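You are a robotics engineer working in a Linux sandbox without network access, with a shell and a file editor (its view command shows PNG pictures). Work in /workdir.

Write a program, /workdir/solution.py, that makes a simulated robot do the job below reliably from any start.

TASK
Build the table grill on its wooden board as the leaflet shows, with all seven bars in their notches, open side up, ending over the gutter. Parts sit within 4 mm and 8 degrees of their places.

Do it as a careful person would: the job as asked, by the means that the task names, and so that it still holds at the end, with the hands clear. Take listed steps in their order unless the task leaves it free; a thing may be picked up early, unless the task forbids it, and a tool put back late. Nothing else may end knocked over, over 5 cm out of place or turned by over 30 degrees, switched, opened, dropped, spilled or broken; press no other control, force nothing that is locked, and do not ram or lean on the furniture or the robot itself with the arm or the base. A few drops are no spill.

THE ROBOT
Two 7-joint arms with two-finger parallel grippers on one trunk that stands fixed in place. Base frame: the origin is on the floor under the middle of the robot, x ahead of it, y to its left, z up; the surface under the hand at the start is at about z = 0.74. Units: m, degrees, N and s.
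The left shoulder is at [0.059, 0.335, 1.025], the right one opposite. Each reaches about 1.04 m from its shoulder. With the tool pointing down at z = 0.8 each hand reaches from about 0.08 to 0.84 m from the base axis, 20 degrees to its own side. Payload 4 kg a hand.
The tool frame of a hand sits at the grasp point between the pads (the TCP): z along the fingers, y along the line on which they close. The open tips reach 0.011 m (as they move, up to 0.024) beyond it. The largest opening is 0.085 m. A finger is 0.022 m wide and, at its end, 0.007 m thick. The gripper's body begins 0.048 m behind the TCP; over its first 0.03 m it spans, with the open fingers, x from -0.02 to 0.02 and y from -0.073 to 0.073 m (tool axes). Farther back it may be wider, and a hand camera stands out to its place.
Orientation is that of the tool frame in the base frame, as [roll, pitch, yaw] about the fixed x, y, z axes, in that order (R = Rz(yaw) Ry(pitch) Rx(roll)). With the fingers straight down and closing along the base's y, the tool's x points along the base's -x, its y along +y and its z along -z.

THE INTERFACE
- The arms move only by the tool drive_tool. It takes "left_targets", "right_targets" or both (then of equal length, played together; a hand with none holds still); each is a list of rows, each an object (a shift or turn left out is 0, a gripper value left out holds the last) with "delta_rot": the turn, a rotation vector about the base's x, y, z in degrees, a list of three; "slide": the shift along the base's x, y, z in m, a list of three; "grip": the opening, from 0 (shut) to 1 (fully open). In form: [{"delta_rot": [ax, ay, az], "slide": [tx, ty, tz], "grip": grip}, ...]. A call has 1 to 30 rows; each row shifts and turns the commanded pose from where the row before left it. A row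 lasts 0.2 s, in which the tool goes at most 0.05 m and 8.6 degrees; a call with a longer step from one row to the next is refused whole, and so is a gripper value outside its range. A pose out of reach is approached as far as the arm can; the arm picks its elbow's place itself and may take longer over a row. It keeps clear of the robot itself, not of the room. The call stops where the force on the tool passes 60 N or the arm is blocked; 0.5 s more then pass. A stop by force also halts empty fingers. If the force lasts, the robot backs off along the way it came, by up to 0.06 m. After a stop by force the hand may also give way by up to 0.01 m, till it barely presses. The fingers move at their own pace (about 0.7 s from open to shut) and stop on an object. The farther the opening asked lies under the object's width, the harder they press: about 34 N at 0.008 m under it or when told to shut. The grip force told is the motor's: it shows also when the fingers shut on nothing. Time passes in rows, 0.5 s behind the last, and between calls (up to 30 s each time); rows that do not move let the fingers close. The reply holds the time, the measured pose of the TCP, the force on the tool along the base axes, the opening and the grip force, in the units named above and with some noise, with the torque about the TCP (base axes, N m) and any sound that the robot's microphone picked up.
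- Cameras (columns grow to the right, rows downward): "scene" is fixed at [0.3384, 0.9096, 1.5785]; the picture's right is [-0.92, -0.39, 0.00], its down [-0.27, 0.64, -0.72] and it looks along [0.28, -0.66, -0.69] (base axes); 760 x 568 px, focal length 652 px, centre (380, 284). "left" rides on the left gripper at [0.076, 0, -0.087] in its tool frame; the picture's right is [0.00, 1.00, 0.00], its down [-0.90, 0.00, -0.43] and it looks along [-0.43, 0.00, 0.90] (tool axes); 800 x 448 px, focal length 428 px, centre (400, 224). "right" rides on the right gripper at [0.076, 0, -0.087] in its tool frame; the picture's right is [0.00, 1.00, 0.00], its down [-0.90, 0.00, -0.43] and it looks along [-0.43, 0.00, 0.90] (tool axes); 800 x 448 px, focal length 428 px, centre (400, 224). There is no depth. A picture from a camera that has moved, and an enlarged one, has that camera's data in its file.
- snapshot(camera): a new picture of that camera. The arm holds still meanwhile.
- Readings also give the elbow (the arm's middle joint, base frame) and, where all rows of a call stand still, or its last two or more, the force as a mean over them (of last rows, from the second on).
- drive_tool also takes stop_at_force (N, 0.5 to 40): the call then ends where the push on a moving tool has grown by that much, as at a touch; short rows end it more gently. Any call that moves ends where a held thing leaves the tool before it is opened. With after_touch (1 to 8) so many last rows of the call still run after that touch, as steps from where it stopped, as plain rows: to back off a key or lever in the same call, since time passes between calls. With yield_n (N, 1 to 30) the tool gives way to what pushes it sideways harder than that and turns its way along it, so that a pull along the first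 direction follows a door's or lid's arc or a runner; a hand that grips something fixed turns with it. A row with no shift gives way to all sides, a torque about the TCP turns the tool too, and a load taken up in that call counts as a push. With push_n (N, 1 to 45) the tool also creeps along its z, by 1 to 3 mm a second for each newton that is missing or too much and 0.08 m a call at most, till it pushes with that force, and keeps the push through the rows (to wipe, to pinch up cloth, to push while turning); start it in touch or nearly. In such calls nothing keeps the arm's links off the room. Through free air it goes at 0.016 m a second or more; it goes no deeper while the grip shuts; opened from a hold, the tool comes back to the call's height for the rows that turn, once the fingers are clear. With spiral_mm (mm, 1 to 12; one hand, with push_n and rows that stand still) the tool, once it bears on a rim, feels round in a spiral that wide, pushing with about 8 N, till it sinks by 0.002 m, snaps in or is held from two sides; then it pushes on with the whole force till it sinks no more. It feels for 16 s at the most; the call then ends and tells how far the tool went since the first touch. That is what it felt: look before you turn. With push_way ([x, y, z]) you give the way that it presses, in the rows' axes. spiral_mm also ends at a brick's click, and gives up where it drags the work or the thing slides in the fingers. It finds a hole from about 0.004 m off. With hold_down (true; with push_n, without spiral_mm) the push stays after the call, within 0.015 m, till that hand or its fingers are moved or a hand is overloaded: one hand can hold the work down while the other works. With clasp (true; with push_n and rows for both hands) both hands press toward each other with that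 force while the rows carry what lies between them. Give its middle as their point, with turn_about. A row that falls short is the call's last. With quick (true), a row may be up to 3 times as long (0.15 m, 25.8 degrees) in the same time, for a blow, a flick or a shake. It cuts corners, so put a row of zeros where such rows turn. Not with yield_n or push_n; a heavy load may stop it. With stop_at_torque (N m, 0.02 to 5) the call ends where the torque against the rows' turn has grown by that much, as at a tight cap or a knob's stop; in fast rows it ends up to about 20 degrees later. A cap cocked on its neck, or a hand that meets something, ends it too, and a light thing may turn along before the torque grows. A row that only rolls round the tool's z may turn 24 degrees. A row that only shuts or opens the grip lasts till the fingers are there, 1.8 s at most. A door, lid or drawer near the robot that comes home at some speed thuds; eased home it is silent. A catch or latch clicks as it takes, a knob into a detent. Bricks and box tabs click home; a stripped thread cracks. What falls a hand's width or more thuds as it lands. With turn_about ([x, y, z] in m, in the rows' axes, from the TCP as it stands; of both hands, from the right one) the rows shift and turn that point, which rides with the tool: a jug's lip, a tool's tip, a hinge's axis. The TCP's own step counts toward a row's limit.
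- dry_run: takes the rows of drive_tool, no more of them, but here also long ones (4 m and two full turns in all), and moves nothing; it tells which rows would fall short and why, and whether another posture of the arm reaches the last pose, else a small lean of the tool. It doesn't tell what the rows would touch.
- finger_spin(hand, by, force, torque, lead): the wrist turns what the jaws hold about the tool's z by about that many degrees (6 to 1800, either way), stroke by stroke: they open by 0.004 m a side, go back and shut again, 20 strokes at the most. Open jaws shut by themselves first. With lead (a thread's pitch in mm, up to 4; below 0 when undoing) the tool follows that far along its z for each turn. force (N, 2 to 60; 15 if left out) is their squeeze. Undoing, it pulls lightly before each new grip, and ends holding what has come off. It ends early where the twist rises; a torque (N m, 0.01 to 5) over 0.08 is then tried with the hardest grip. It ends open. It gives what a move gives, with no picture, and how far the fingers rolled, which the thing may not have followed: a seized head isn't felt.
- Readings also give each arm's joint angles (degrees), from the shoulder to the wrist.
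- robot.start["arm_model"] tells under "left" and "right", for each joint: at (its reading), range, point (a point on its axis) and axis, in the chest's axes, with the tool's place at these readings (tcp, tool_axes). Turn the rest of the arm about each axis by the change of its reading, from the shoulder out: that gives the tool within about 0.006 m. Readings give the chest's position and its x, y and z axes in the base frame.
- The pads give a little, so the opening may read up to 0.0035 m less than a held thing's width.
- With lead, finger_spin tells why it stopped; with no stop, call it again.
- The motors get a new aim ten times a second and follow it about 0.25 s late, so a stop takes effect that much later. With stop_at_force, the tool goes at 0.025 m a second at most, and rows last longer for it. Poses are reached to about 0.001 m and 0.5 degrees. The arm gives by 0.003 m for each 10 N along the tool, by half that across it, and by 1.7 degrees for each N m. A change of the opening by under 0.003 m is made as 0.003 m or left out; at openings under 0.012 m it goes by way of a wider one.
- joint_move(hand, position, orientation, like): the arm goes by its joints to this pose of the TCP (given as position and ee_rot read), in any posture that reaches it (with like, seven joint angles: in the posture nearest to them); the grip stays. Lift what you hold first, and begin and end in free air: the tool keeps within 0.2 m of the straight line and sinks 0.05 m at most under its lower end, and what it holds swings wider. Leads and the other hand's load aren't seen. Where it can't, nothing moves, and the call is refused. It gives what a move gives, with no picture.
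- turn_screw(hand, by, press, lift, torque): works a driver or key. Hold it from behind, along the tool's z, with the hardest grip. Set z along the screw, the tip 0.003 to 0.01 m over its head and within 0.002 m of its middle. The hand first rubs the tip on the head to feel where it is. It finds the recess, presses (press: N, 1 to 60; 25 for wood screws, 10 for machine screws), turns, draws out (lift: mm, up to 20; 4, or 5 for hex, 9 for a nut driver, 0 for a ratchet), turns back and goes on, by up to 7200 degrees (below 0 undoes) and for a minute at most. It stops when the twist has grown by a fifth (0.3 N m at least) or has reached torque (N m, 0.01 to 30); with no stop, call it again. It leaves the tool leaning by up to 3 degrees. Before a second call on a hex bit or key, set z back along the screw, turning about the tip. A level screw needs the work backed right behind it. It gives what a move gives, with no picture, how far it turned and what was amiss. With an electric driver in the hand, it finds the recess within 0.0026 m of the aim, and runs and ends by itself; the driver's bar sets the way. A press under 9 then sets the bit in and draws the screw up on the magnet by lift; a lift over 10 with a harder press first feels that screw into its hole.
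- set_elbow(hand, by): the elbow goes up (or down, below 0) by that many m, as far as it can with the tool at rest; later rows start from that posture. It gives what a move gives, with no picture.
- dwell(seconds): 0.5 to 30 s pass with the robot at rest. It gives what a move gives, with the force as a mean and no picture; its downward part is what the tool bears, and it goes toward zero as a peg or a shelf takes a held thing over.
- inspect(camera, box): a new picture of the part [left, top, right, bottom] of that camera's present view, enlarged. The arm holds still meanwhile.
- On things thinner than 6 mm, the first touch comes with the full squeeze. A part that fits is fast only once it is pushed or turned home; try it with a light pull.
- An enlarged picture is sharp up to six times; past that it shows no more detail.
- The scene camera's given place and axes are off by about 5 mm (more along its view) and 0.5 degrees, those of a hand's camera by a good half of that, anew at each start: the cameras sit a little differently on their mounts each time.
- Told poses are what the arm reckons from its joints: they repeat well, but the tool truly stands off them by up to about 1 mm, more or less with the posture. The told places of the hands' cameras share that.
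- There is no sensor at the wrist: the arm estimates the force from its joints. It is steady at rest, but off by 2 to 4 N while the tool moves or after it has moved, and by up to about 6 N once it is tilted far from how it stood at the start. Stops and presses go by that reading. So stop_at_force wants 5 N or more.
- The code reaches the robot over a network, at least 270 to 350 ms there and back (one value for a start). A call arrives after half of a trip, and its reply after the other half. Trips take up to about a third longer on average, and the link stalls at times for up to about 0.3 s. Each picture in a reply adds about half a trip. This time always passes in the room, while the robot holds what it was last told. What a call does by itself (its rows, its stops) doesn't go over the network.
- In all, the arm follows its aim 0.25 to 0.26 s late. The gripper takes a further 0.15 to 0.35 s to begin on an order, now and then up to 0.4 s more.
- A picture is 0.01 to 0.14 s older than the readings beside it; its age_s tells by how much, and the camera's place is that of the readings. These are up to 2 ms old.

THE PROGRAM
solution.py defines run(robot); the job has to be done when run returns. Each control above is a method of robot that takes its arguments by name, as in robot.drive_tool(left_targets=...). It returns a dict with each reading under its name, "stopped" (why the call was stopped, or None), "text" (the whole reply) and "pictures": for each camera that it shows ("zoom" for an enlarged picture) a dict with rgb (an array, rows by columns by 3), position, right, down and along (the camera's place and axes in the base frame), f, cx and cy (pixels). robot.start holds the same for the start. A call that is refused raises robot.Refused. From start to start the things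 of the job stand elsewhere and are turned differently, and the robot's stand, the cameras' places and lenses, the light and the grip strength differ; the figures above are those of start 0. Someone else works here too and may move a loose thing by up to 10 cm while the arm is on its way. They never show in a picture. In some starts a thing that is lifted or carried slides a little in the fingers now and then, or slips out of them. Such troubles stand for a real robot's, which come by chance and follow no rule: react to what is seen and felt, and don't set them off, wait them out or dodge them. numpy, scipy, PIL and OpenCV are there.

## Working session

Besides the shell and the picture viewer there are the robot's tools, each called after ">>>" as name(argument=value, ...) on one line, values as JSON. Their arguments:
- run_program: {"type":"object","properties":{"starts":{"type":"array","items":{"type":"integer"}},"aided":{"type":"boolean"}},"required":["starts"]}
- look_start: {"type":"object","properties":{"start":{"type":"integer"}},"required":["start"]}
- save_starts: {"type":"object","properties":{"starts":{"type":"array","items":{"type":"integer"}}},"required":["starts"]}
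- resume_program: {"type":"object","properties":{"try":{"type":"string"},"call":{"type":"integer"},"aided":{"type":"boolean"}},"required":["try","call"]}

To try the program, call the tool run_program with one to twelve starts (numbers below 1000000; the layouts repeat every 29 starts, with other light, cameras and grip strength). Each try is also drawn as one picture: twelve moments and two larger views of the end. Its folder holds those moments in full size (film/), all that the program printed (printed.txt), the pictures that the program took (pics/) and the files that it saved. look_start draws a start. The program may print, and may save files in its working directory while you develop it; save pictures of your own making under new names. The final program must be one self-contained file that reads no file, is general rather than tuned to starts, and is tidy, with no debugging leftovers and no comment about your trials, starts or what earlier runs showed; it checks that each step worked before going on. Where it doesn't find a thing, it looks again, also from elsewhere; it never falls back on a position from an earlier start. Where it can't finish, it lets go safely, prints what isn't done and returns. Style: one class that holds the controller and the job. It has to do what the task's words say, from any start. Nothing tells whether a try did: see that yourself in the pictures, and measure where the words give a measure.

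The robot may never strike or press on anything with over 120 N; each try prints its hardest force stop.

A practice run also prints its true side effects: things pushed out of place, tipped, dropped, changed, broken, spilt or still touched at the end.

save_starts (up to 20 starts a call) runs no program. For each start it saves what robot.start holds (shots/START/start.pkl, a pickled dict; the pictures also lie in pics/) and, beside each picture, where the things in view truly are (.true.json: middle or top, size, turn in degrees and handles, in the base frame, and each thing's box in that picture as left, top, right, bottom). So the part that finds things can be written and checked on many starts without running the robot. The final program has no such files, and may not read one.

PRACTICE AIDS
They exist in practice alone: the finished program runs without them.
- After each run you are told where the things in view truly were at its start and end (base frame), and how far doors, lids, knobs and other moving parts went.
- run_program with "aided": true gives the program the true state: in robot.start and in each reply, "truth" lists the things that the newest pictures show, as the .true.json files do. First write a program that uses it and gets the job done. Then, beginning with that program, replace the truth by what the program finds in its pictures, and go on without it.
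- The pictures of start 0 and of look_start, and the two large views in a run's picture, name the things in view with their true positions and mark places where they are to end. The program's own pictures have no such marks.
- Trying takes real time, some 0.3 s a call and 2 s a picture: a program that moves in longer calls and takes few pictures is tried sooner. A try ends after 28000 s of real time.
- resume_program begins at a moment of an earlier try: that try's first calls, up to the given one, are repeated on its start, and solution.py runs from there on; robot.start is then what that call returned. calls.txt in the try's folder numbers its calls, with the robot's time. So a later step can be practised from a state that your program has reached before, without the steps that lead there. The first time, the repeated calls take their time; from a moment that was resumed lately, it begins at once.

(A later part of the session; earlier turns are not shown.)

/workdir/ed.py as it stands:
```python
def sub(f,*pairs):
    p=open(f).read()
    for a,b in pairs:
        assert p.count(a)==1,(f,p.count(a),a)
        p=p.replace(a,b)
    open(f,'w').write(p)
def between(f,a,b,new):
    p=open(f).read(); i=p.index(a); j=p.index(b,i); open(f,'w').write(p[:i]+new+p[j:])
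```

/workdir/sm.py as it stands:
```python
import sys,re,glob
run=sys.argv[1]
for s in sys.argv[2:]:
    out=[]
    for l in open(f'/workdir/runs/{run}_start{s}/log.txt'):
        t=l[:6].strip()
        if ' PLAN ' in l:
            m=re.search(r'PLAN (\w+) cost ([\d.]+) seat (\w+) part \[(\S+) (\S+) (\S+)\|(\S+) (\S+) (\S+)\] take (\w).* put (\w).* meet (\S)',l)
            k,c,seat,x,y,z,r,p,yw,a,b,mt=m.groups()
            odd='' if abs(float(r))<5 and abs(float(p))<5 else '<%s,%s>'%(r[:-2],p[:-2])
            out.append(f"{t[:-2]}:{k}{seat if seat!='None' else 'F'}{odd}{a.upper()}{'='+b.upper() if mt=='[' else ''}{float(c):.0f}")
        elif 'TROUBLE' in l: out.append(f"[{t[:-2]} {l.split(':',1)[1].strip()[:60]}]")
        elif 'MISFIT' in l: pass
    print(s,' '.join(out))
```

```bash
cd /workdir; python3 sm.py 015 2 3 4 8 9 10 12 | sed 's/the gutter does not go into its seat/NOSEAT/g'; ./lg 015 12 352 398 170 | grep -v "held \["
```

```text
2 21:leg3R0 83:leg1R0 125:leg2R0 162:leg0R0 198:gutterFL1 251:pan0L0 327:ember0L1 374:gutter0L2 [454 NOSEAT] 486:gutter0L2 [593 NOSEAT] 625:gutter0L2 [730 NOSEAT] 765:gutter0L2 [865 NOSEAT] 898:gutter0L2 [1012 NOSEAT]
3 22:leg3R0 82:leg1L0 130:leg2R0 176:leg0L0 219:gutterFL2 268:barFR1 336:pan0L1 387:ember0L1 433:gutter0L1 [526 NOSEAT] 559:gutter0L2 [654 NOSEAT] 686:gutter0L2 [784 NOSEAT] 818:gutter0L2 [922 NOSEAT] 955:gutter0L2 [1054 NOSEAT]
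4 21:leg1L0 89:leg3R0 134:leg0L0 184:leg2R0 226:gutterFR5 269:pan0L1 325:ember0L1 372:gutter0R1 [469 NOSEAT] 503:gutter0R1 [605 NOSEAT] 638:gutter0R2 [670 the gutter is not between the fingers] 688:gutter0R2 741:rail0R3 787:rail1R1 828:bar0L2 891:bar1L3 942:bar2R3 992:bar3R2 1039:bar4R2 1086:bar5R2 1136:bar6R4
8 22:leg3R0 [119 the leg does not go into its seat] 151:leg3R0 224:leg1L0 [312 the leg does not go into its seat] 343:leg1L0 397:leg2R0 438:leg0L0 489:gutterFR4 545:pan0L1 600:ember0L1 644:gutter0L2 [729 NOSEAT] 765:gutter0L2 827:rail0R3 [878 the rail has shifted in the fingers] 916:rail0R3 991:rail1R3 1042:bar0R1 1087:bar1R2 1135:bar2R3 1183:bar3R2 1231:bar4R2 1277:bar5R2 1325:bar6R2
9 23:leg1L0 84:leg3L0 130:leg0L0 174:leg2L0 211:pan0L0 265:ember0L1 314:gutter0L2 [408 NOSEAT] 441:gutter0L2 [544 NOSEAT] 577:gutter0L3 641:rail0R3 704:rail1R1 748:bar0L1 796:bar1L2 844:bar2L2 894:bar3R3 962:bar4R3 1021:bar5R2 1080:bar6R7 [1104 stopped in row 1 (right hand): the held thing left the tool;] 1123:bar6R8 [1158 the bar is not between the fingers] 1180:bar6R8 [1212 the bar is not between the fingers] 1235:bar6R7 [1271 the bar is not between the fingers] [1294 no bar can be found and reached]
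10 21:leg1L0 80:leg3R0 128:leg0L0 169:leg2L0 207:pan0L0 267:ember0L1 318:gutter0L2 [407 NOSEAT] 439:gutter0L3 505:rail0R3 [548 the rail has shifted in the fingers] 578:rail0R4 642:rail1R1 683:bar0L1 732:bar1L2 778:bar2L2 822:bar3R3 890:bar4R3 955:bar5R3 1014:bar6R2
12 22:leg1L0 79:leg3L0 117:leg0L0 153:leg2L0 191:pan0L0 261:ember0L1 317:gutter0R3 [419 NOSEAT] 451:gutter0R3 [554 NOSEAT] 586:gutter0L4 [684 NOSEAT] 717:gutter0R4 [824 NOSEAT] 856:gutter0L5 923:rail0R4 981:rail1R3 1030:bar0L1 1088:bar1L2 1134:bar2L2 1182:bar3R3 1241:bar4R3 1298:bar5L3 1360:bar6R2
 354.8 drive r [492.2 127.5 907|179.8 -40 90.6] n18 err (-0.8 0 -0.9|0 -0.2 -0.2) w 26 F [ 2.1 -0.4 1.3] q [ 8 46 -38 91 -15 28 71] 
 354.8 fit#34 gutter held q 0.73 w 0.63 base 0.63 (0 -0.1 -0.1|-0.3 0.3 -0.1) TRUE(0 1 -0 h-0)
 359.1 drive r [492.1 127.8 872.8|-179.4 -40.1 90.7] n6 err (-1.3 -0.4 0.1|0.4 0.1 0) w 26 F [-1.5 1.9 -0.4] 
 359.1 fit#35 gutter held q 0.70 w 0.59 base 0.65 (-0.1 0 0.1|-0.5 -0.1 -0.1) TRUE(1 -0 -0 h0)
 362.8 drive r [497.5 128.3 874.3|-178.9 -39.7 90.7] n2 err (0 0.5 1.5|-0.4 0 0.3) w 26 F [-4.9 -1.7 0.3] 
 364 drive r [497.6 128.4 874.3|-179 -39.7 90.7] n1 err (0.1 0.1 1.5|0 -0.1 -0.1) w 26 F [-5.4 -1.9 1.6] 
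 365.2 drive r [497.6 128.7 874.2|-179.2 -39.8 90.8] n1 err (0 0.3 1.4|0.1 -0.2 0) w 26 F [-6.4 -2.6 4.6] 
 366.8 drive r [497.5 128.8 874.1|-179.6 -39.9 91.1] n10 err (-0.1 0.1 19.3|0.1 -0.3 0) w 26 F [-3.5 -2.2 -1.6] 7 STOP stopped in row 4 q [ 8 50 -38 90 -14 27 73] 
 366.8 fit#36 gutter held q 0.57 w 0.45 base 0.57 (0 -0.1 0.1|-0.3 0 0.1) TRUE(2 1 0 h1)
 366.8 MISFIT gutter [ 3. 15.9] [-0.1 -2.3 15.6|0.5 0.1 -0.4]
 370.1 drive r [498.4 128.7 874.8|-177.9 -39.8 90.4] n1 err (-1.7 -0.1 1.3|0 0.8 0) w 26 F [-4.7 -2.7 1.2] 
 370.1 fit#37 gutter held q 0.69 w 0.52 base 0.58 (0 -0.1 0.3|0.5 0.1 -0.2) TRUE(0 -0 1 h0)
 373.4 drive r [498.9 129 874.8|-178.9 -39.9 91] n1 err (-1.9 0.3 0|0.1 0.2 0) w 26 F [-8. -1.9 1.9] 
 374.6 drive r [499.3 129 874.7|-178.8 -39.9 91] n1 err (-1.5 0 -0.1|0 0.1 0.1) w 26 F [-9.2 -1.9 2.2] 
 375.8 drive r [500.4 129.3 874.7|-178.8 -39.9 91.1] n1 err (-0.4 0.3 0|0 0 0.1) w 26 F [-10.6 -1.4 0.5] 
 377.5 drive r [499.4 129.8 874.6|-179.2 -39.8 91.4] n10 err (-1 0.5 18.6|-0.1 -0.3 0) w 26 F [-3.5 -1.7 -1.2] 7 STOP stopped in row 4 q [ 8 51 -38 89 -14 28 73] 
 377.5 fit#38 gutter held q 0.66 w 0.50 base 0.58 (0.1 -0.1 0.2|0.1 0 -0.1) TRUE(2 1 1 h1)
 377.5 MISFIT gutter [ 4.2 15.9] [-0.1 -3 15.8|-0.1 0.1 0.6]
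 380.7 drive r [500 130.1 874.7|-178.9 -39.8 91.1] n1 err (-2.2 0.3 0.8|0.1 0.3 0.5) w 26 F [-7.5 -3.6 1.6] 
 380.7 fit#39 gutter held q 0.68 w 0.59 base 0.58 (0 0 0.2|-0.5 -0.1 0.1) TRUE(3 -0 1 h-0)
 384.1 drive r [500.9 130 875.1|-178.5 -39.9 91.3] n2 err (-4.2 2.9 0.4|0.1 0.3 0.5) w 26 F [-11.2 -0.3 2. ] 
 385.6 drive r [510.7 125.2 875|-178.8 -39.8 90.3] n2 err (5.6 -1.9 -0.1|-0.1 -0.2 -0.5) w 26 F [-3.4 0.6 -0.8] 
 387 drive r [507.6 125.8 874.2|-179.1 -39.7 90.7] n2 err (2.5 -1.3 -0.8|-0.1 -0.2 -0.3) w 26 F [-1.3 -1.7 -1.6] 
 388.7 drive r [507.3 125.6 874|-179.5 -39.8 91] n10 err (-0.3 -0.2 17.8|0.1 -0.3 0) w 26 F [-1.6 -2.4 -1.6] 7 STOP stopped in row 4 q [ 8 51 -38 88 -13 28 73] 
 388.7 fit#40 gutter held q 0.64 w 0.53 base 0.49 (0.1 0.1 0.4|0.2 -1.4 -0.1) TRUE(4 -1 2 h-6)
 388.7 MISFIT gutter [ 4.3 17.2] [3.8 -0.9 14.2|0.4 -1.5 0.5]
 391.9 drive r [508 128.4 874.3|-178.7 -41.4 90] n1 err (-0.3 -0.3 -0.1|0.1 0.2 0) w 26 F [-2. -1.9 -0.9] 
 391.9 fit#41 gutter held q 0.60 w 0.46 base 0.50 (0.1 0.1 -0.2|0.1 -0.4 0) TRUE(1 0 1 h6)
 395.2 drive r [508.4 133.1 874.5|-178.7 -41.4 90] n1 err (-0.7 0.3 0.2|0 0 0) w 26 F [-3.6 -5.2 -0.8] 
 396.4 drive r [508.7 133.2 874.5|-178.6 -41.4 90] n1 err (-0.4 0.1 0|0 0.1 0.1) w 26 F [-4. -4.9 -0.7] 
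 397.6 drive r [508.8 133.2 874.6|-179 -41.1 89.9] n1 err (0.1 0 0.1|-0.3 0.2 -0.4) w 26 F [-4.3 -2.7 -0.6] 
```

```bash
cd /workdir; ./lg 015 8 56 78 175 | grep -v "held \["; echo; ./lg 015 8 858 879 175| grep -v "held \["; echo;  ./lg 015 10 536 549 175| grep -v "held \["
```

```text
 58.3 drive r [711.7 -297 789.7|180 -9.9 30.2] n8 err (0.1 0.3 -0.5|-0.1 0.1 0.1) w 39.3 F [ 0. -0.6 1.3] 10 
 60 drive r [711.7 -297.1 789.9|180 -9.9 30.2] w 18.9 F [-0.1 -0.6 1.4] 
 61.9 drive r [711.3 -296.9 820.1|180 -9.9 30.2] n4 err (-0.4 0.2 0.2|0 0 0) w 18.9 F [ 0.3 -1.6 -1.5] 
 61.9 PLACE
 64.6 drive r [731.6 -134.4 852.6|-179.9 -10.2 13.7] n8 err (0.4 0 0.4|0.1 -0.2 -0.2) w 18.9 F [ 0.5 -1.1 -1. ] 
 64.6 fit#2 leg held q 0.75 w 0.68 base 0.78 (-0.3 0 1.2|0 0 0) TRUE(-1 -1 -0 h-0)
 68.8 drive r [731.4 -134.4 818.3|-179.9 -10.2 13.7] n6 err (0.7 0 -0.2|0.2 -0.1 -0.1) w 18.9 F [-0.1 -1.1 -0.5] 
 68.8 fit#3 leg held q 0.54 w 0.40 base 0.78 (0 0 0.1|0 0.2 0) TRUE(-4 -1 -1 h-0)
 71.9 drive r [727.1 -134.2 818.4|180 -9.7 13.7] n1 err (-0.2 0.2 0.1|-0.2 0 0) w 18.9 F [ 0.8 -0.4 -0.3] 
 73.9 drive r [727.3 -134.2 815.8|180 -9.7 13.7] n9 err (0.2 0 15.1|0 0 0) w 18.9 F [ 0.1 -1.5 1.6] 7 STOP stopped in row 5 q [ 25 58 20 57 -20 58 8] 
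 73.9 fit#4 leg held q 0.65 w 0.49 base 0.76 (-0.3 0 0.5|0 0.3 0) TRUE(0 -0 1 h-0)
 73.9 MISFIT leg [ 0.1 11.1] [0.1 0 11.1|0 0.2 -75.2]
 77.1 drive r [727 -134.5 819.4|180 -9.6 14.2] n1 err (-0.4 -0.4 -0.3|0 -0.1 0.3) w 18.9 F [ 0.2 -1.9 -1.7] 
 77.1 fit#5 leg held q 0.57 w 0.47 base 0.75 (0 0 0|-0.1 0.1 0) TRUE(0 -1 1 h1)

 859.1 drive r [784.4 -312.6 793.9|-179.8 -20.1 -73.1] n1 err (0.1 0.3 1|0 0 0) w 24.5 F [ 1.3 -0.4 1. ] 
 860.4 drive r [784.2 -312.9 792.6|-179.8 -20.1 -73.1] n1 err (-0.2 -0.3 -0.3|0 0 0) w 24.5 F [ 1.2 -1.1 2.1] 
 862.5 drive r [784.2 -312.9 792.8|-179.8 -20.1 -73] w 4.1 F [ 1. -1.2 2.2] 
 864.4 drive r [783.9 -312.7 823.1|-179.8 -20 -73.1] n4 err (-0.3 0.2 0.3|0.1 0 -0.1) w 4.1 F [ 2.2 -1.2 -2.2] 
 864.4 PLACE
 873.1 drive r [719.7 -38.7 927.7|173.7 -19.9 91] n33 err (0.1 -0.4 -1|0 0.1 -0.1) w 4.1 F [-1.5 -1.2 -0.3] q [ 6 59 -36 43 15 69 64] 
 873.1 fit#84 rail held q 0.32 w 0.10 base 0.59 (0.3 0 -0.4|0.3 -0.2 0.2) TRUE(1 -1 -0 h0)
 878 drive r [719.4 -39.7 893.2|173.3 -20 91.6] n6 err (-0.4 -0.7 0.4|0 0 0.1) w 4.1 F [-0.7 -1.8 -1.4] 
 878 fit#85 rail held q 0.27 w 0.04 base 0.59 (0 0 -0.1|0.1 0 0.1) TRUE(-2 1 0 h-1)
 878 TROUBLE in measure : the rail has shifted in the fingers
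 878 BACK_OFF
 878 SET_DOWN

 538.3 drive r [712.7 -159.4 832.5|179.9 -20.2 86.9] n7 err (0.3 0.2 -0.4|0.2 -0.1 0) w 23.9 F [1.7 0.8 2.5] 10 
 540.9 drive r [712.5 -159.4 793.5|179.9 -20.2 86.9] n8 err (0.1 0.2 0.6|0.2 -0.1 0) w 23.9 F [-0.7 -1.1 2.6] 10 
 542.3 drive r [712.2 -159.2 793.3|180 -19.7 86.9] w 3.9 F [-0.4 0.5 3.1] 
 544.1 drive r [712.5 -158.7 823.3|180 -19.7 86.9] n4 err (0.3 0.5 0|0 0 0) w 3.9 F [ 1.8 0.9 -0.8] 
 544.1 PLACE
 548.5 drive r [669.5 124.4 928.8|173.8 -19.9 92.1] n17 err (0.1 -0.3 0.1|0 0.2 0.2) w 3.9 F [-2. 0.9 0.6] q [ 27 60 -17 34 1 71 58] 
 548.5 fit#51 rail held q 0.29 w 0.15 base 0.59 (-0.2 0 0.2|-0.2 0.1 -0.1) TRUE(0 0 -0 h1)
 548.5 TROUBLE in measure : the rail has shifted in the fingers
 548.5 BACK_OFF
 548.5 SET_DOWN
```

```bash
cd /workdir; ./lg 015 9 1080 1160 230 | grep -v "held \[" | tail -32 | cut -c1-260; grep "thing bar" runs/015_start9/log.txt | grep None | tail -4
```

```text
1080.1 PICK
1080.1 PARK
1091.5 drive r [807.7 -98.5 941.9|166.8 -25.1 65.6] n10 err (0.2 0.6 -0.5|0.2 -0.1 0) w 85.2 F [ 0.9 -0.2 1.6] q [ 7 55 -18 47 5 53 47] 
1094.9 drive r [849.7 -95.4 842.9|157.9 0.2 109.8] n7 err (-0.4 0.4 -1.2|-0.2 -0.2 0.1) w 45.1 F [-0.6 1.2 0.5] 
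1094.9 fit#104 bar q 0.49 w 0.48 (2.4 0.7 0|0 0 -0.1) [861.3 -92 740|0 0 109.6] TRUE(-2 -1 0 h0)
1097.4 drive r [849.6 -95.3 843.4|157.9 0.2 109.7] w 36.5 F [-0.5 1.1 0.5] 
1099.7 drive r [852.6 -95.5 814.1|157.9 0.2 109.7] n6 err (0.1 -0.3 0|-0.2 -0.2 0.1) w 36.5 F [1.5 0.1 1.6] 10 
1102.3 drive r [852.9 -95.6 774.7|158 -0.3 109.7] n8 err (0.4 -0.4 0.6|0.3 0.1 0.1) w 36.5 F [-0.2 0.7 1.9] 10 
1104.2 BACK_OFF
1106.6 drive r [852.3 -95.5 833.7|158 -0.3 109.8] n7 err (-0.5 0.3 -0.5|0 0 0) w 0 F [-0.1 -1.8 0.3] 
1106.6 SURVEY
1111 drive l [590.8 419.9 1055.3|179.7 0.1 0] n14 err (0.8 -0.1 0.3|-0.3 0.1 0) w 85.2 F [ 0. -0.9 -1.9] q [-19 34 -18 60 10 88 3] 
1111 drive r [590.1 -139.8 1054.7|-179.9 -0.1 0.1] n16 err (0.1 0.2 -0.3|0.1 -0.1 0.1) w 85.2 F [0.9 0.3 0.4] q [ 20 36 0 54 0 90 -19] 
1114.7 drive l [719.2 419.8 1054.8|-179.5 -32.1 -0.3] n5 err (-0.8 -0.2 -0.2|0.4 -0.1 0) w 85.2 F [-3. -1.1 -0.1] 
1114.7 drive r [720.2 -120.6 1056.1|179.9 -31.8 0] n5 err (0.2 -0.6 1.1|-0.1 0.2 -0.1) w 85.2 F [ 1.2 -0.9 0.5] 
1119.9 drive l [720.2 140.4 1054.4|179.9 -32.1 0.1] n8 err (0.2 0.4 -0.6|-0.1 -0.1 0) w 85.2 F [-2.9 -0.1 1.1] 
1119.9 drive r [720.7 -419 1054.4|-179.9 -32.3 -0.1] n9 err (0.7 1 -0.6|0.1 -0.3 0) w 85.2 F [-1.3 -0.4 0.6] q [-13 28 -4 76 -5 44 12] 
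1123.7 drive l [591 139.3 1055.2|180 0.2 0.1] n5 err (1 -0.7 0.2|0 0.2 0.1) w 85.2 F [ 1.2 -0.7 -0.3] 
1123.7 drive r [590 -420.5 1055.5|179.9 0.3 -0.1] n5 err (0 -0.5 0.5|-0.1 0.3 -0.1) w 85.2 F [ 1.2 0.3 -0.5] 
1123.7 PICK
1123.7 PARK
1141.8 drive l [530.2 487.6 1150.8|166.1 23.1 84.7] n14 err (-0.8 0.5 -1.2|-0.1 0.1 0.2) w 85.2 F [-2.7 -0.9 -3.1] q [-34 26 2 60 -28 98 -55] 
1146 drive r [817 -116.6 938.9|168.2 -30.9 66] n12 err (0.5 -1.6 -0.3|0.2 0.3 -0.1) w 85.2 F [ 0.2 -0.2 1. ] q [ 1 55 -22 50 0 49 54] 
1149.3 drive r [861.1 -91 842.1|153 0.2 108.5] n7 err (-0.9 0.3 -1.1|-0.2 -0.1 0.3) w 45.1 F [-0.7 -1.3 -0.3] 
1149.3 fit#105 bar q 0.55 w 0.52 (0.3 0.2 0|0 0 0) [873.1 -87.6 740|0 0 108.1] TRUE(2 1 0 h6)
1151.7 drive r [861.2 -91.2 842.5|153 0.1 108.4] w 29.3 F [-0.6 -1.2 -0.4] 
1154 drive r [862.5 -91.9 813.2|153 0.2 108.4] n6 err (0.1 -0.8 0|-0.2 -0.1 0.3) w 29.3 F [ 0.1 -1.6 1.6] 10 
1156.7 drive r [862.1 -91.2 773|153 -0.2 108.1] n8 err (-0.3 -0.1 -0.2|0.2 0.1 0) w 29.3 F [ 0.8 0.1 -0.1] 10 
1158.4 drive r [862.8 -90.8 775.9|152.8 -0.1 108.2] w 1.9 F [-0.7 -0.1 4.3] 
1158.4 TROUBLE in check_hold : the bar is not between the fingers
1158.4 BACK_OFF
1159.9 drive r [862.4 -90.9 773.5|152.9 -0.1 107.7] w 28.8 F [ 1.1 1.3 -0.8] 
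 577.1     thing bar [562.2 -388.5 740.0|0.0 0.0 161.3] None 0.21
1123.7     thing bar [872.8 -87.8 740.0|0.0 0.0 108.2] None 0.38
1180.7     thing bar [862.3 -91.0 740.0|0.0 0.0 107.5] None 0.38
1235.8     thing bar [847.3 -95.9 740.0|0.0 0.0 106.8] None 0.41
```

```bash
cd /workdir; wc -l src/*.py tmp/debug.py dev.py; ls; ls tmp | head -100
```

```text
   73 src/p0_head.py
  213 src/p1_shapes.py
  231 src/p2_vision.py
  172 src/p3_find.py
  290 src/p4_arms.py
  535 src/p5_job.py
  101 tmp/debug.py
   73 dev.py
 1688 total
__pycache__
big.py
build.sh
dev.py
devcal.py
ed.py
explore_base.py
lg
mont.py
pics
py
rect.py
runs
shots
sm.py
solution.py
src
start0
t
tmp
tools.py
cal.pkl
d0.png
d1.png
d10.png
d2.png
d3.png
d5.png
d6.png
d7.png
d9.png
debug.py
e1.py
edit1.py
edit2.py
exp_small.py
exp_survey.py
geo0.pkl
geo13.pkl
lib.py
m1.png
m2.png
o1.txt
o2.txt
padm.py
pose_bar.pkl
pose_board.pkl
pose_ember.pkl
pose_gutter.pkl
pose_leg.pkl
pose_pan.pkl
pose_rail.pkl
t1.py
t10.py
t11.py
t12.py
t13.py
t14.py
t15.py
t2.py
t3.py
t4.py
t5.py
t6.py
t7.py
t8.py
t9.py
t9b.py
things0.pkl
things1.pkl
things10.pkl
things2.pkl
things3.pkl
things5.pkl
things6.pkl
things7.pkl
things9.pkl
```

```bash
cd /workdir; cat src/p0_head.py src/p1_shapes.py
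```

```text
"""Builds the table grill: legs, fire pan, ember pan, gutter, rails and bars, in the leaflet's order.

Every part is known by its shape. The hand cameras find the parts by colour and fit the shapes to
the pictures' edges, on the table, in the hand and in their seats. Poses are 4 x 4 matrices in the
base frame (m); shapes are given in mm.
"""
import itertools
from functools import lru_cache
from types import SimpleNamespace

import cv2
import numpy as np
from scipy.spatial import ConvexHull
from scipy.spatial.transform import Rotation

MM = 0.001
DEG = np.pi / 180
TABLE = 0.74
UP = np.array([0.0, 0.0, 1.0])
HANDS = ("left", "right")
RANDOM = np.random.default_rng(0)


# ---------------------------------------------------------------- poses

def frame(position=(0, 0, 0), axes=np.eye(3)):
    pose = np.eye(4)
    pose[:3, :3], pose[:3, 3] = axes, position
    return pose


def shift(x=0.0, y=0.0, z=0.0):
    return frame((x, y, z))


def turn(axes, degrees):
    return frame(axes=Rotation.from_euler(axes, degrees, degrees=True).as_matrix())


def twist(x):
    """The pose of a shift x[:3] and a rotation vector x[3:]."""
    return frame(x[:3], cv2.Rodrigues(np.asarray(x[3:6], float))[0])


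def inverse(pose):
    return frame(-pose[:3, 3] @ pose[:3, :3], pose[:3, :3].T)


def carry(pose, points):
    return np.asarray(points) @ pose[:3, :3].T + pose[:3, 3]


def unit(vector):
    vector = np.asarray(vector, float)
    return vector / np.maximum(np.linalg.norm(vector, axis=-1, keepdims=True), 1e-12)


def heading(pose):
    return np.degrees(np.arctan2(pose[1, 0], pose[0, 0]))


def rotation_between(a, b):
    """The rotation vector (degrees, base axes) that turns pose a into pose b."""
    return Rotation.from_matrix(b[:3, :3] @ a[:3, :3].T).as_rotvec(degrees=True)


def spread(x=0.0, y=0.0, z=0.0, roll=0.0, pitch=0.0, yaw=0.0):
    """Standard deviations of a pose, from mm and degrees."""
    return np.array([x * MM, y * MM, z * MM, roll * DEG, pitch * DEG, yaw * DEG])


LEVEL, ON_SIDE, UPSIDE_DOWN, LYING = np.eye(4), turn("x", 90), turn("x", 180), turn("y", 90)


# ---------------------------------------------------------------- shapes

def box(x0, x1, y0, y1, z0, z1):
    return np.array(list(itertools.product((x0, x1), (y0, y1), (z0, z1))), float)


def prism(outline, axis, low, high):
    return np.array([np.insert(np.array(point, float), axis, end) for point in outline for end in (low, high)])


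def ring(radius, z, x=0.0, y=0.0, count=24):
    angles = np.arange(count) * 2 * np.pi / count
    return np.c_[x + radius * np.cos(angles), y + radius * np.sin(angles), np.full(count, z)]


def lathe(*profile):
    return np.vstack([ring(radius, z) for radius, z in profile])


def mirrored(pieces, axis):
    return pieces + [piece * np.where(np.arange(3) == axis, -1, 1) for piece in pieces]


def tray(length, width, height, wall, radius):
    """An open box with a rounded rim: its four walls, and its floor and round corners."""
    arc = np.linspace(0, np.pi, 9)
    section = np.vstack([[(-wall, 0), (-0.8, 0), (0, 0.8)],
                         np.c_[wall / 2 * (np.cos(arc) - 1), height + wall / 2 * (np.sin(arc) - 1)]])
    x, y = length / 2 - radius, width / 2 - radius
    corner = np.vstack([np.c_[(x, y) + np.outer(section[:, 0] + radius, (np.cos(a), np.sin(a))), section[:, 1]]
                        for a in arc[:5:2]])
    walls = mirrored([prism(section + (width / 2, 0), 0, -x, x)], 1) + mirrored([prism(section + (length / 2, 0), 1, -y, y)], 0)
    floor = box(wall - length / 2, length / 2 - wall, wall - width / 2, width / 2 - wall, 0, wall)
    return walls, mirrored(mirrored([corner], 0), 1) + [floor]


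def faces_and_edges(corners):
    """The planes of a convex piece, and its edges as (start, end, the two faces' normals)."""
    hull = ConvexHull(corners)
    planes = hull.equations
    edges = []
    for i, neighbours in enumerate(hull.neighbors):
        for j in neighbours[neighbours > i]:
            if planes[i, :3] @ planes[j, :3] < 0.9999:
                a, b = corners[np.intersect1d(hull.simplices[i], hull.simplices[j])]
                edges.append((a, b, planes[[i, j], :3]))
    return planes[np.unique(planes.round(5) + 0.0, axis=0, return_index=True)[1]], edges


def depth_outside(planes, points):
    """How far points lie outside the nearest of some convex pieces (below 0 inside)."""
    return np.min([(points @ piece[:, :3].T + piece[:, 3]).max(-1) for piece in planes], axis=0)


def make_shape(pieces, marks=(), pitch=1.5, fillers=()):
    """A shape with points along its edges, from convex pieces, outlines drawn on it (anticlockwise) and
    convex fillers, whose edges don't show."""
    hulls = [faces_and_edges(piece * MM) for piece in pieces]
    pieces = list(pieces) + list(fillers)
    planes = [faces_and_edges(piece * MM)[0] for piece in pieces]
    lines = [(a * MM, b * MM, np.tile(unit(np.cross(mark[1] - mark[0], mark[2] - mark[1])), (2, 1)))
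             for mark in marks for a, b in zip(mark, np.roll(mark, 1, 0))]
    points, tangents, normals = [], [], []
    for a, b, pair in [edge for hull in hulls for edge in hull[1]] + lines:
        count = max(1, round(np.linalg.norm(b - a) / (pitch * MM)))
        points.append(a + np.outer((np.arange(count) + 0.5) / count, b - a))
        tangents.append(np.tile(unit(b - a), (count, 1)))
        normals.append(np.tile(pair, (count, 1, 1)))
    edges = np.repeat(np.arange(len(points)), list(map(len, points)))
    points, tangents, normals = map(np.concatenate, (points, tangents, normals))
    outward = unit(normals.sum(1))
    across = np.cross(tangents, outward)
    angles = (np.arange(24) + 0.37) * np.pi / 12
    probes = points[:, None] + 0.3 * MM * (np.cos(angles)[:, None] * outward[:, None]
                                          + np.sin(angles)[:, None] * across[:, None])
    free = (depth_outside(planes, probes) > 0).sum(1)
    bend = np.einsum("ij,ij->i", normals[:, 0], normals[:, 1])
    drawn, rounded = bend > 0.99999, (bend > 0.9) & (bend <= 0.99999)
    keep = drawn | np.where(rounded, free >= 11, (free > 3) & (np.abs(free - 12) > 1))
    corners = np.vstack(pieces) * MM
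    inner = RANDOM.uniform(corners.min(0), corners.max(0), (10000, 3))
    inner = inner[depth_outside(planes, inner) < 0]
    return SimpleNamespace(inner=inner, probes=np.vstack([points[keep][::2], inner[:40]]),
                           planes=planes, pieces=[piece * MM for piece in pieces],
                           hull=corners[ConvexHull(corners).vertices], low=corners.min(0), high=corners.max(0),
                           points=points[keep], edges=edges[keep], tangents=tangents[keep], normals=normals[keep],
                           outward=outward[keep], rounded=rounded[keep], drawn=drawn[keep],
                           hollow=((free < 12) & ~rounded)[keep])


HOLES = [(x, y) for x in (-105, 105) for y in (-60, 60)]
NOTCHES = [33 * k for k in range(-3, 4)]


def board_shape():
    return make_shape([box(-135, 135, -90, 90, 0, 24)], [ring(5.4, 24, x, y) for x, y in HOLES], 2.0)


def leg_shape():
    pin = lathe((5, 20), (5, 30.8), (3.8, 32))
    return make_shape([lathe((8.5, -20), (9.5, -19), (9.5, 19), (8.5, 20))] + mirrored([pin], 2))


def pan_shape():
    """The fire pan: its back wall lies towards +y, the gutter's hooks towards -y."""
    outer = [(77.5, 38), (50.6, 38), (50.6, 45.5), (52.5, 50), (77.5, 50)]
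    inner = [(-45.4, 38), (45.4, 38), (45.4, 45.5), (43.5, 50), (-43.5, 50), (-45.4, 45.5)]
    side = mirrored([prism(outer, 0, 122.5, 125)], 1) + [
        prism(inner, 0, 122.5, 125), box(122.5, 125, -77.5, 77.5, 0, 38), box(87, 90, -30, 30, 3, 8),
        box(70, 86.3, -109.2, -80, 24.3, 26.7), box(70, 86.3, -111.8, -109.2, 24.3, 37.5), box(114.2, 116.6, -99.8, -80, 24, 38)]
    pieces = [box(-122.5, 122.5, -77.5, 77.5, 0, 3), box(-125, 125, 77.5, 80, 0, 79.6), box(-125, 125, -80, -77.5, 0, 50)]
    return make_shape(pieces + mirrored(side, 0) + mirrored([box(-60, 60, 44, 47, 3, 8)], 1),
                      [ring(6, 3, x, y) for x, y in HOLES], 2.0)


def ember_shape():
    stripes = [np.array([(x - 2, -26, 3), (x + 2, -26, 3), (x + 2, 26, 3), (x - 2, 26, 3)], float)
               for x in 16.5 * np.arange(-4, 5)]
    walls, fillers = tray(170, 84, 24, 3, 5)
    return make_shape(walls, stripes, 2.0, fillers)


def gutter_shape():
    walls, fillers = tray(222, 26, 20, 2.5, 4)
    return make_shape(walls, (), 1.5, fillers)


def tray_solid(length, width, height, wall):
    x, y = length / 2, width / 2
    return make_shape([box(-x, x, -y, y, 0, wall)] + mirrored([box(-x, x, y - wall, y, 0, height)], 1)
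                      + mirrored([box(x - wall, x, -y, y, 0, height)], 0), pitch=2.0)


def rail_shape():
    body = prism([(-118, 0), (118, 0), (121, 4), (121, 26), (-121, 26), (-121, 4)], 1, -2, 2)
    teeth = [prism([(x + 4.5, 26), (x + 28.5, 26), (x + 22.5, 35), (x + 10.5, 35)], 1, -2, 2) for x in NOTCHES[:-1]]
    end = [prism([(103.5, 26), (121, 26), (121, 35), (109.5, 35)], 1, -2, 2), box(121, 132, -2, 2, 8, 20)]
    return make_shape([body] + teeth + mirrored(end, 0), pitch=1.2)


def rack_shape(full):
    posts = [box(62, 78, -21, 21, 8, 24)] + mirrored([box(62, 78, 27, 41, 8, 24)], 1)
    rails = mirrored([piece / MM + (0, 24, 8) for piece in rail_shape().pieces], 1)
    return make_shape([box(-80, 80, -42, 42, 0, 8)] + mirrored(posts, 0) + rails * full, pitch=3.0)


def bar_shape():
    side = [prism([(4, 0), (8, 6), (6, 6.6), (3.2, 2)], 0, -82, 82),
            prism([(8, 6), (8, 16), (6, 16), (6, 6.6)], 0, -82, 82)]
    return make_shape([prism([(-4, 0), (4, 0), (3.2, 2), (-3.2, 2)], 0, -82, 82)] + mirrored(side, 1), pitch=1.2)


SHAPES = dict(board=board_shape(), leg=leg_shape(), pan=pan_shape(), ember=ember_shape(),
              gutter=gutter_shape(), rail=rail_shape(), bar=bar_shape(),
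              rack=rack_shape(False), full_rack=rack_shape(True),
              block=make_shape([box(-100, 100, -20, 20, 0, 20)], [ring(5.4, 20, x) for x in (-75, -25, 25, 75)], 2.0),
              leaflet=make_shape([prism([(0, 0), (0, 3), (152, 262), (152, 0)], 0, -215, 215)], pitch=4.0))
SOLIDS = dict(SHAPES, ember=tray_solid(170, 84, 24, 3), gutter=tray_solid(222, 26, 20, 2.5),
              bar=make_shape([SHAPES["bar"].hull / MM]),
              leg=make_shape([np.vstack([ring(radius, z * way, count=8) for way in (-1, 1)])
                              for radius, z in ((9.5, 20), (5, 32))]))


def middle_of(kind, pose):
    return carry(pose, (SHAPES[kind].low + SHAPES[kind].high) / 2)


def tip_reach(opening):
    """How far (mm) the fingertips lie beyond the TCP at this opening (mm)."""
    return np.sqrt(57.5 ** 2 - (opening / 2 - 5.7) ** 2) - 33


@lru_cache(None)
def gripper_shape(opening, whole=True):
    """The room that a hand (or only its fingers) takes at this opening (mm), in its tool frame."""
    y, tip = opening / 2, tip_reach(opening)
    knuckle = prism([(y + 2, tip - 6), (y + 10, tip - 6), (y + 13, tip - 10), (y + 31.5, tip - 48), (y + 2, tip - 48)],
                    0, -8, 8)
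    swing = 0.8 * (1 - opening / 85) - 0.12
    joint = np.array([30.6 + 31.7 * np.cos(swing), -83.6 + 31.7 * np.sin(swing)])
    links = prism([(y + 2, tip - 38), (y + 14, tip - 38), (y + 31.5, tip - 48), joint + (5, 5), joint + (7, -2), joint + (3, -7),
                   (36, -92), (8, -92), (8, -70)], 0, -14, 14)
    inner = prism([(y + 2, tip - 38), (y + 14, tip - 38), (y + 14, tip - 48), (24, -80), (8, -80), (8, -70)], 0, -20, 20)
    body = [box(-36, 36, -42, 42, -100, -70), box(-59, -30, -18, 18, -122, -82), box(36, 98, -24, 24, -116, -82),
            box(30, 78, -46, 46, -200, -134), np.vstack([ring(50, -100, count=8), ring(50, -350, count=8)])]
    return make_shape(mirrored([box(-11, 11, y, y + 8, tip - 37.5, tip), knuckle, links, inner], 1) + body * whole, pitch=4.0)


@lru_cache(None)
def pads_shape(opening):
    """The two finger pads as the hand's camera sees them, and what hides them in part."""
    y, tip = opening / 2 + 0.1, tip_reach(opening)
    outline = [(11, tip - 37.2)] + [(7 + 4 * np.cos(a), tip - 4 + 4 * np.sin(a)) for a in np.linspace(0, np.pi / 2, 5)]
    plate = prism(outline + [(-x, z) for x, z in outline], 1, y, y + 6.6)
    backs = [np.array([(11, a, tip - 37.2), (11, b, tip - 37.2), (11, b, tip - 4), (11, a, tip - 4)])
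             for a, b in ((y + 1.45, y + 6.6), (-y - 6.6, -y - 1.45))]
    cover = [box(-7, 7, y + 1.5, y + 13, tip - 50, tip - 6), box(-20, 20, y + 1, y + 32, tip - 60, tip - 38.5)]
    return make_shape(mirrored([plate], 1), backs, 1.0), make_shape(mirrored(cover, 1), pitch=9.0)


def gap(shape, pose, other, place, most=0.03):
    """About how far two shapes stand apart (below 0 where they overlap), but no more than most."""
    least = most
    for a, b, relative in ((shape, other, inverse(place) @ pose), (other, shape, inverse(pose) @ place)):
        hull = carry(relative, a.hull)
        if (hull.min(0) > b.high + least).any() or (hull.max(0) < b.low - least).any():
            return least
        points = carry(relative, a.probes)
        points = points[((points > b.low - most) & (points < b.high + most)).all(1)]
        if len(points):
            least = min(least, depth_outside(b.planes, points).min())
    return least
```

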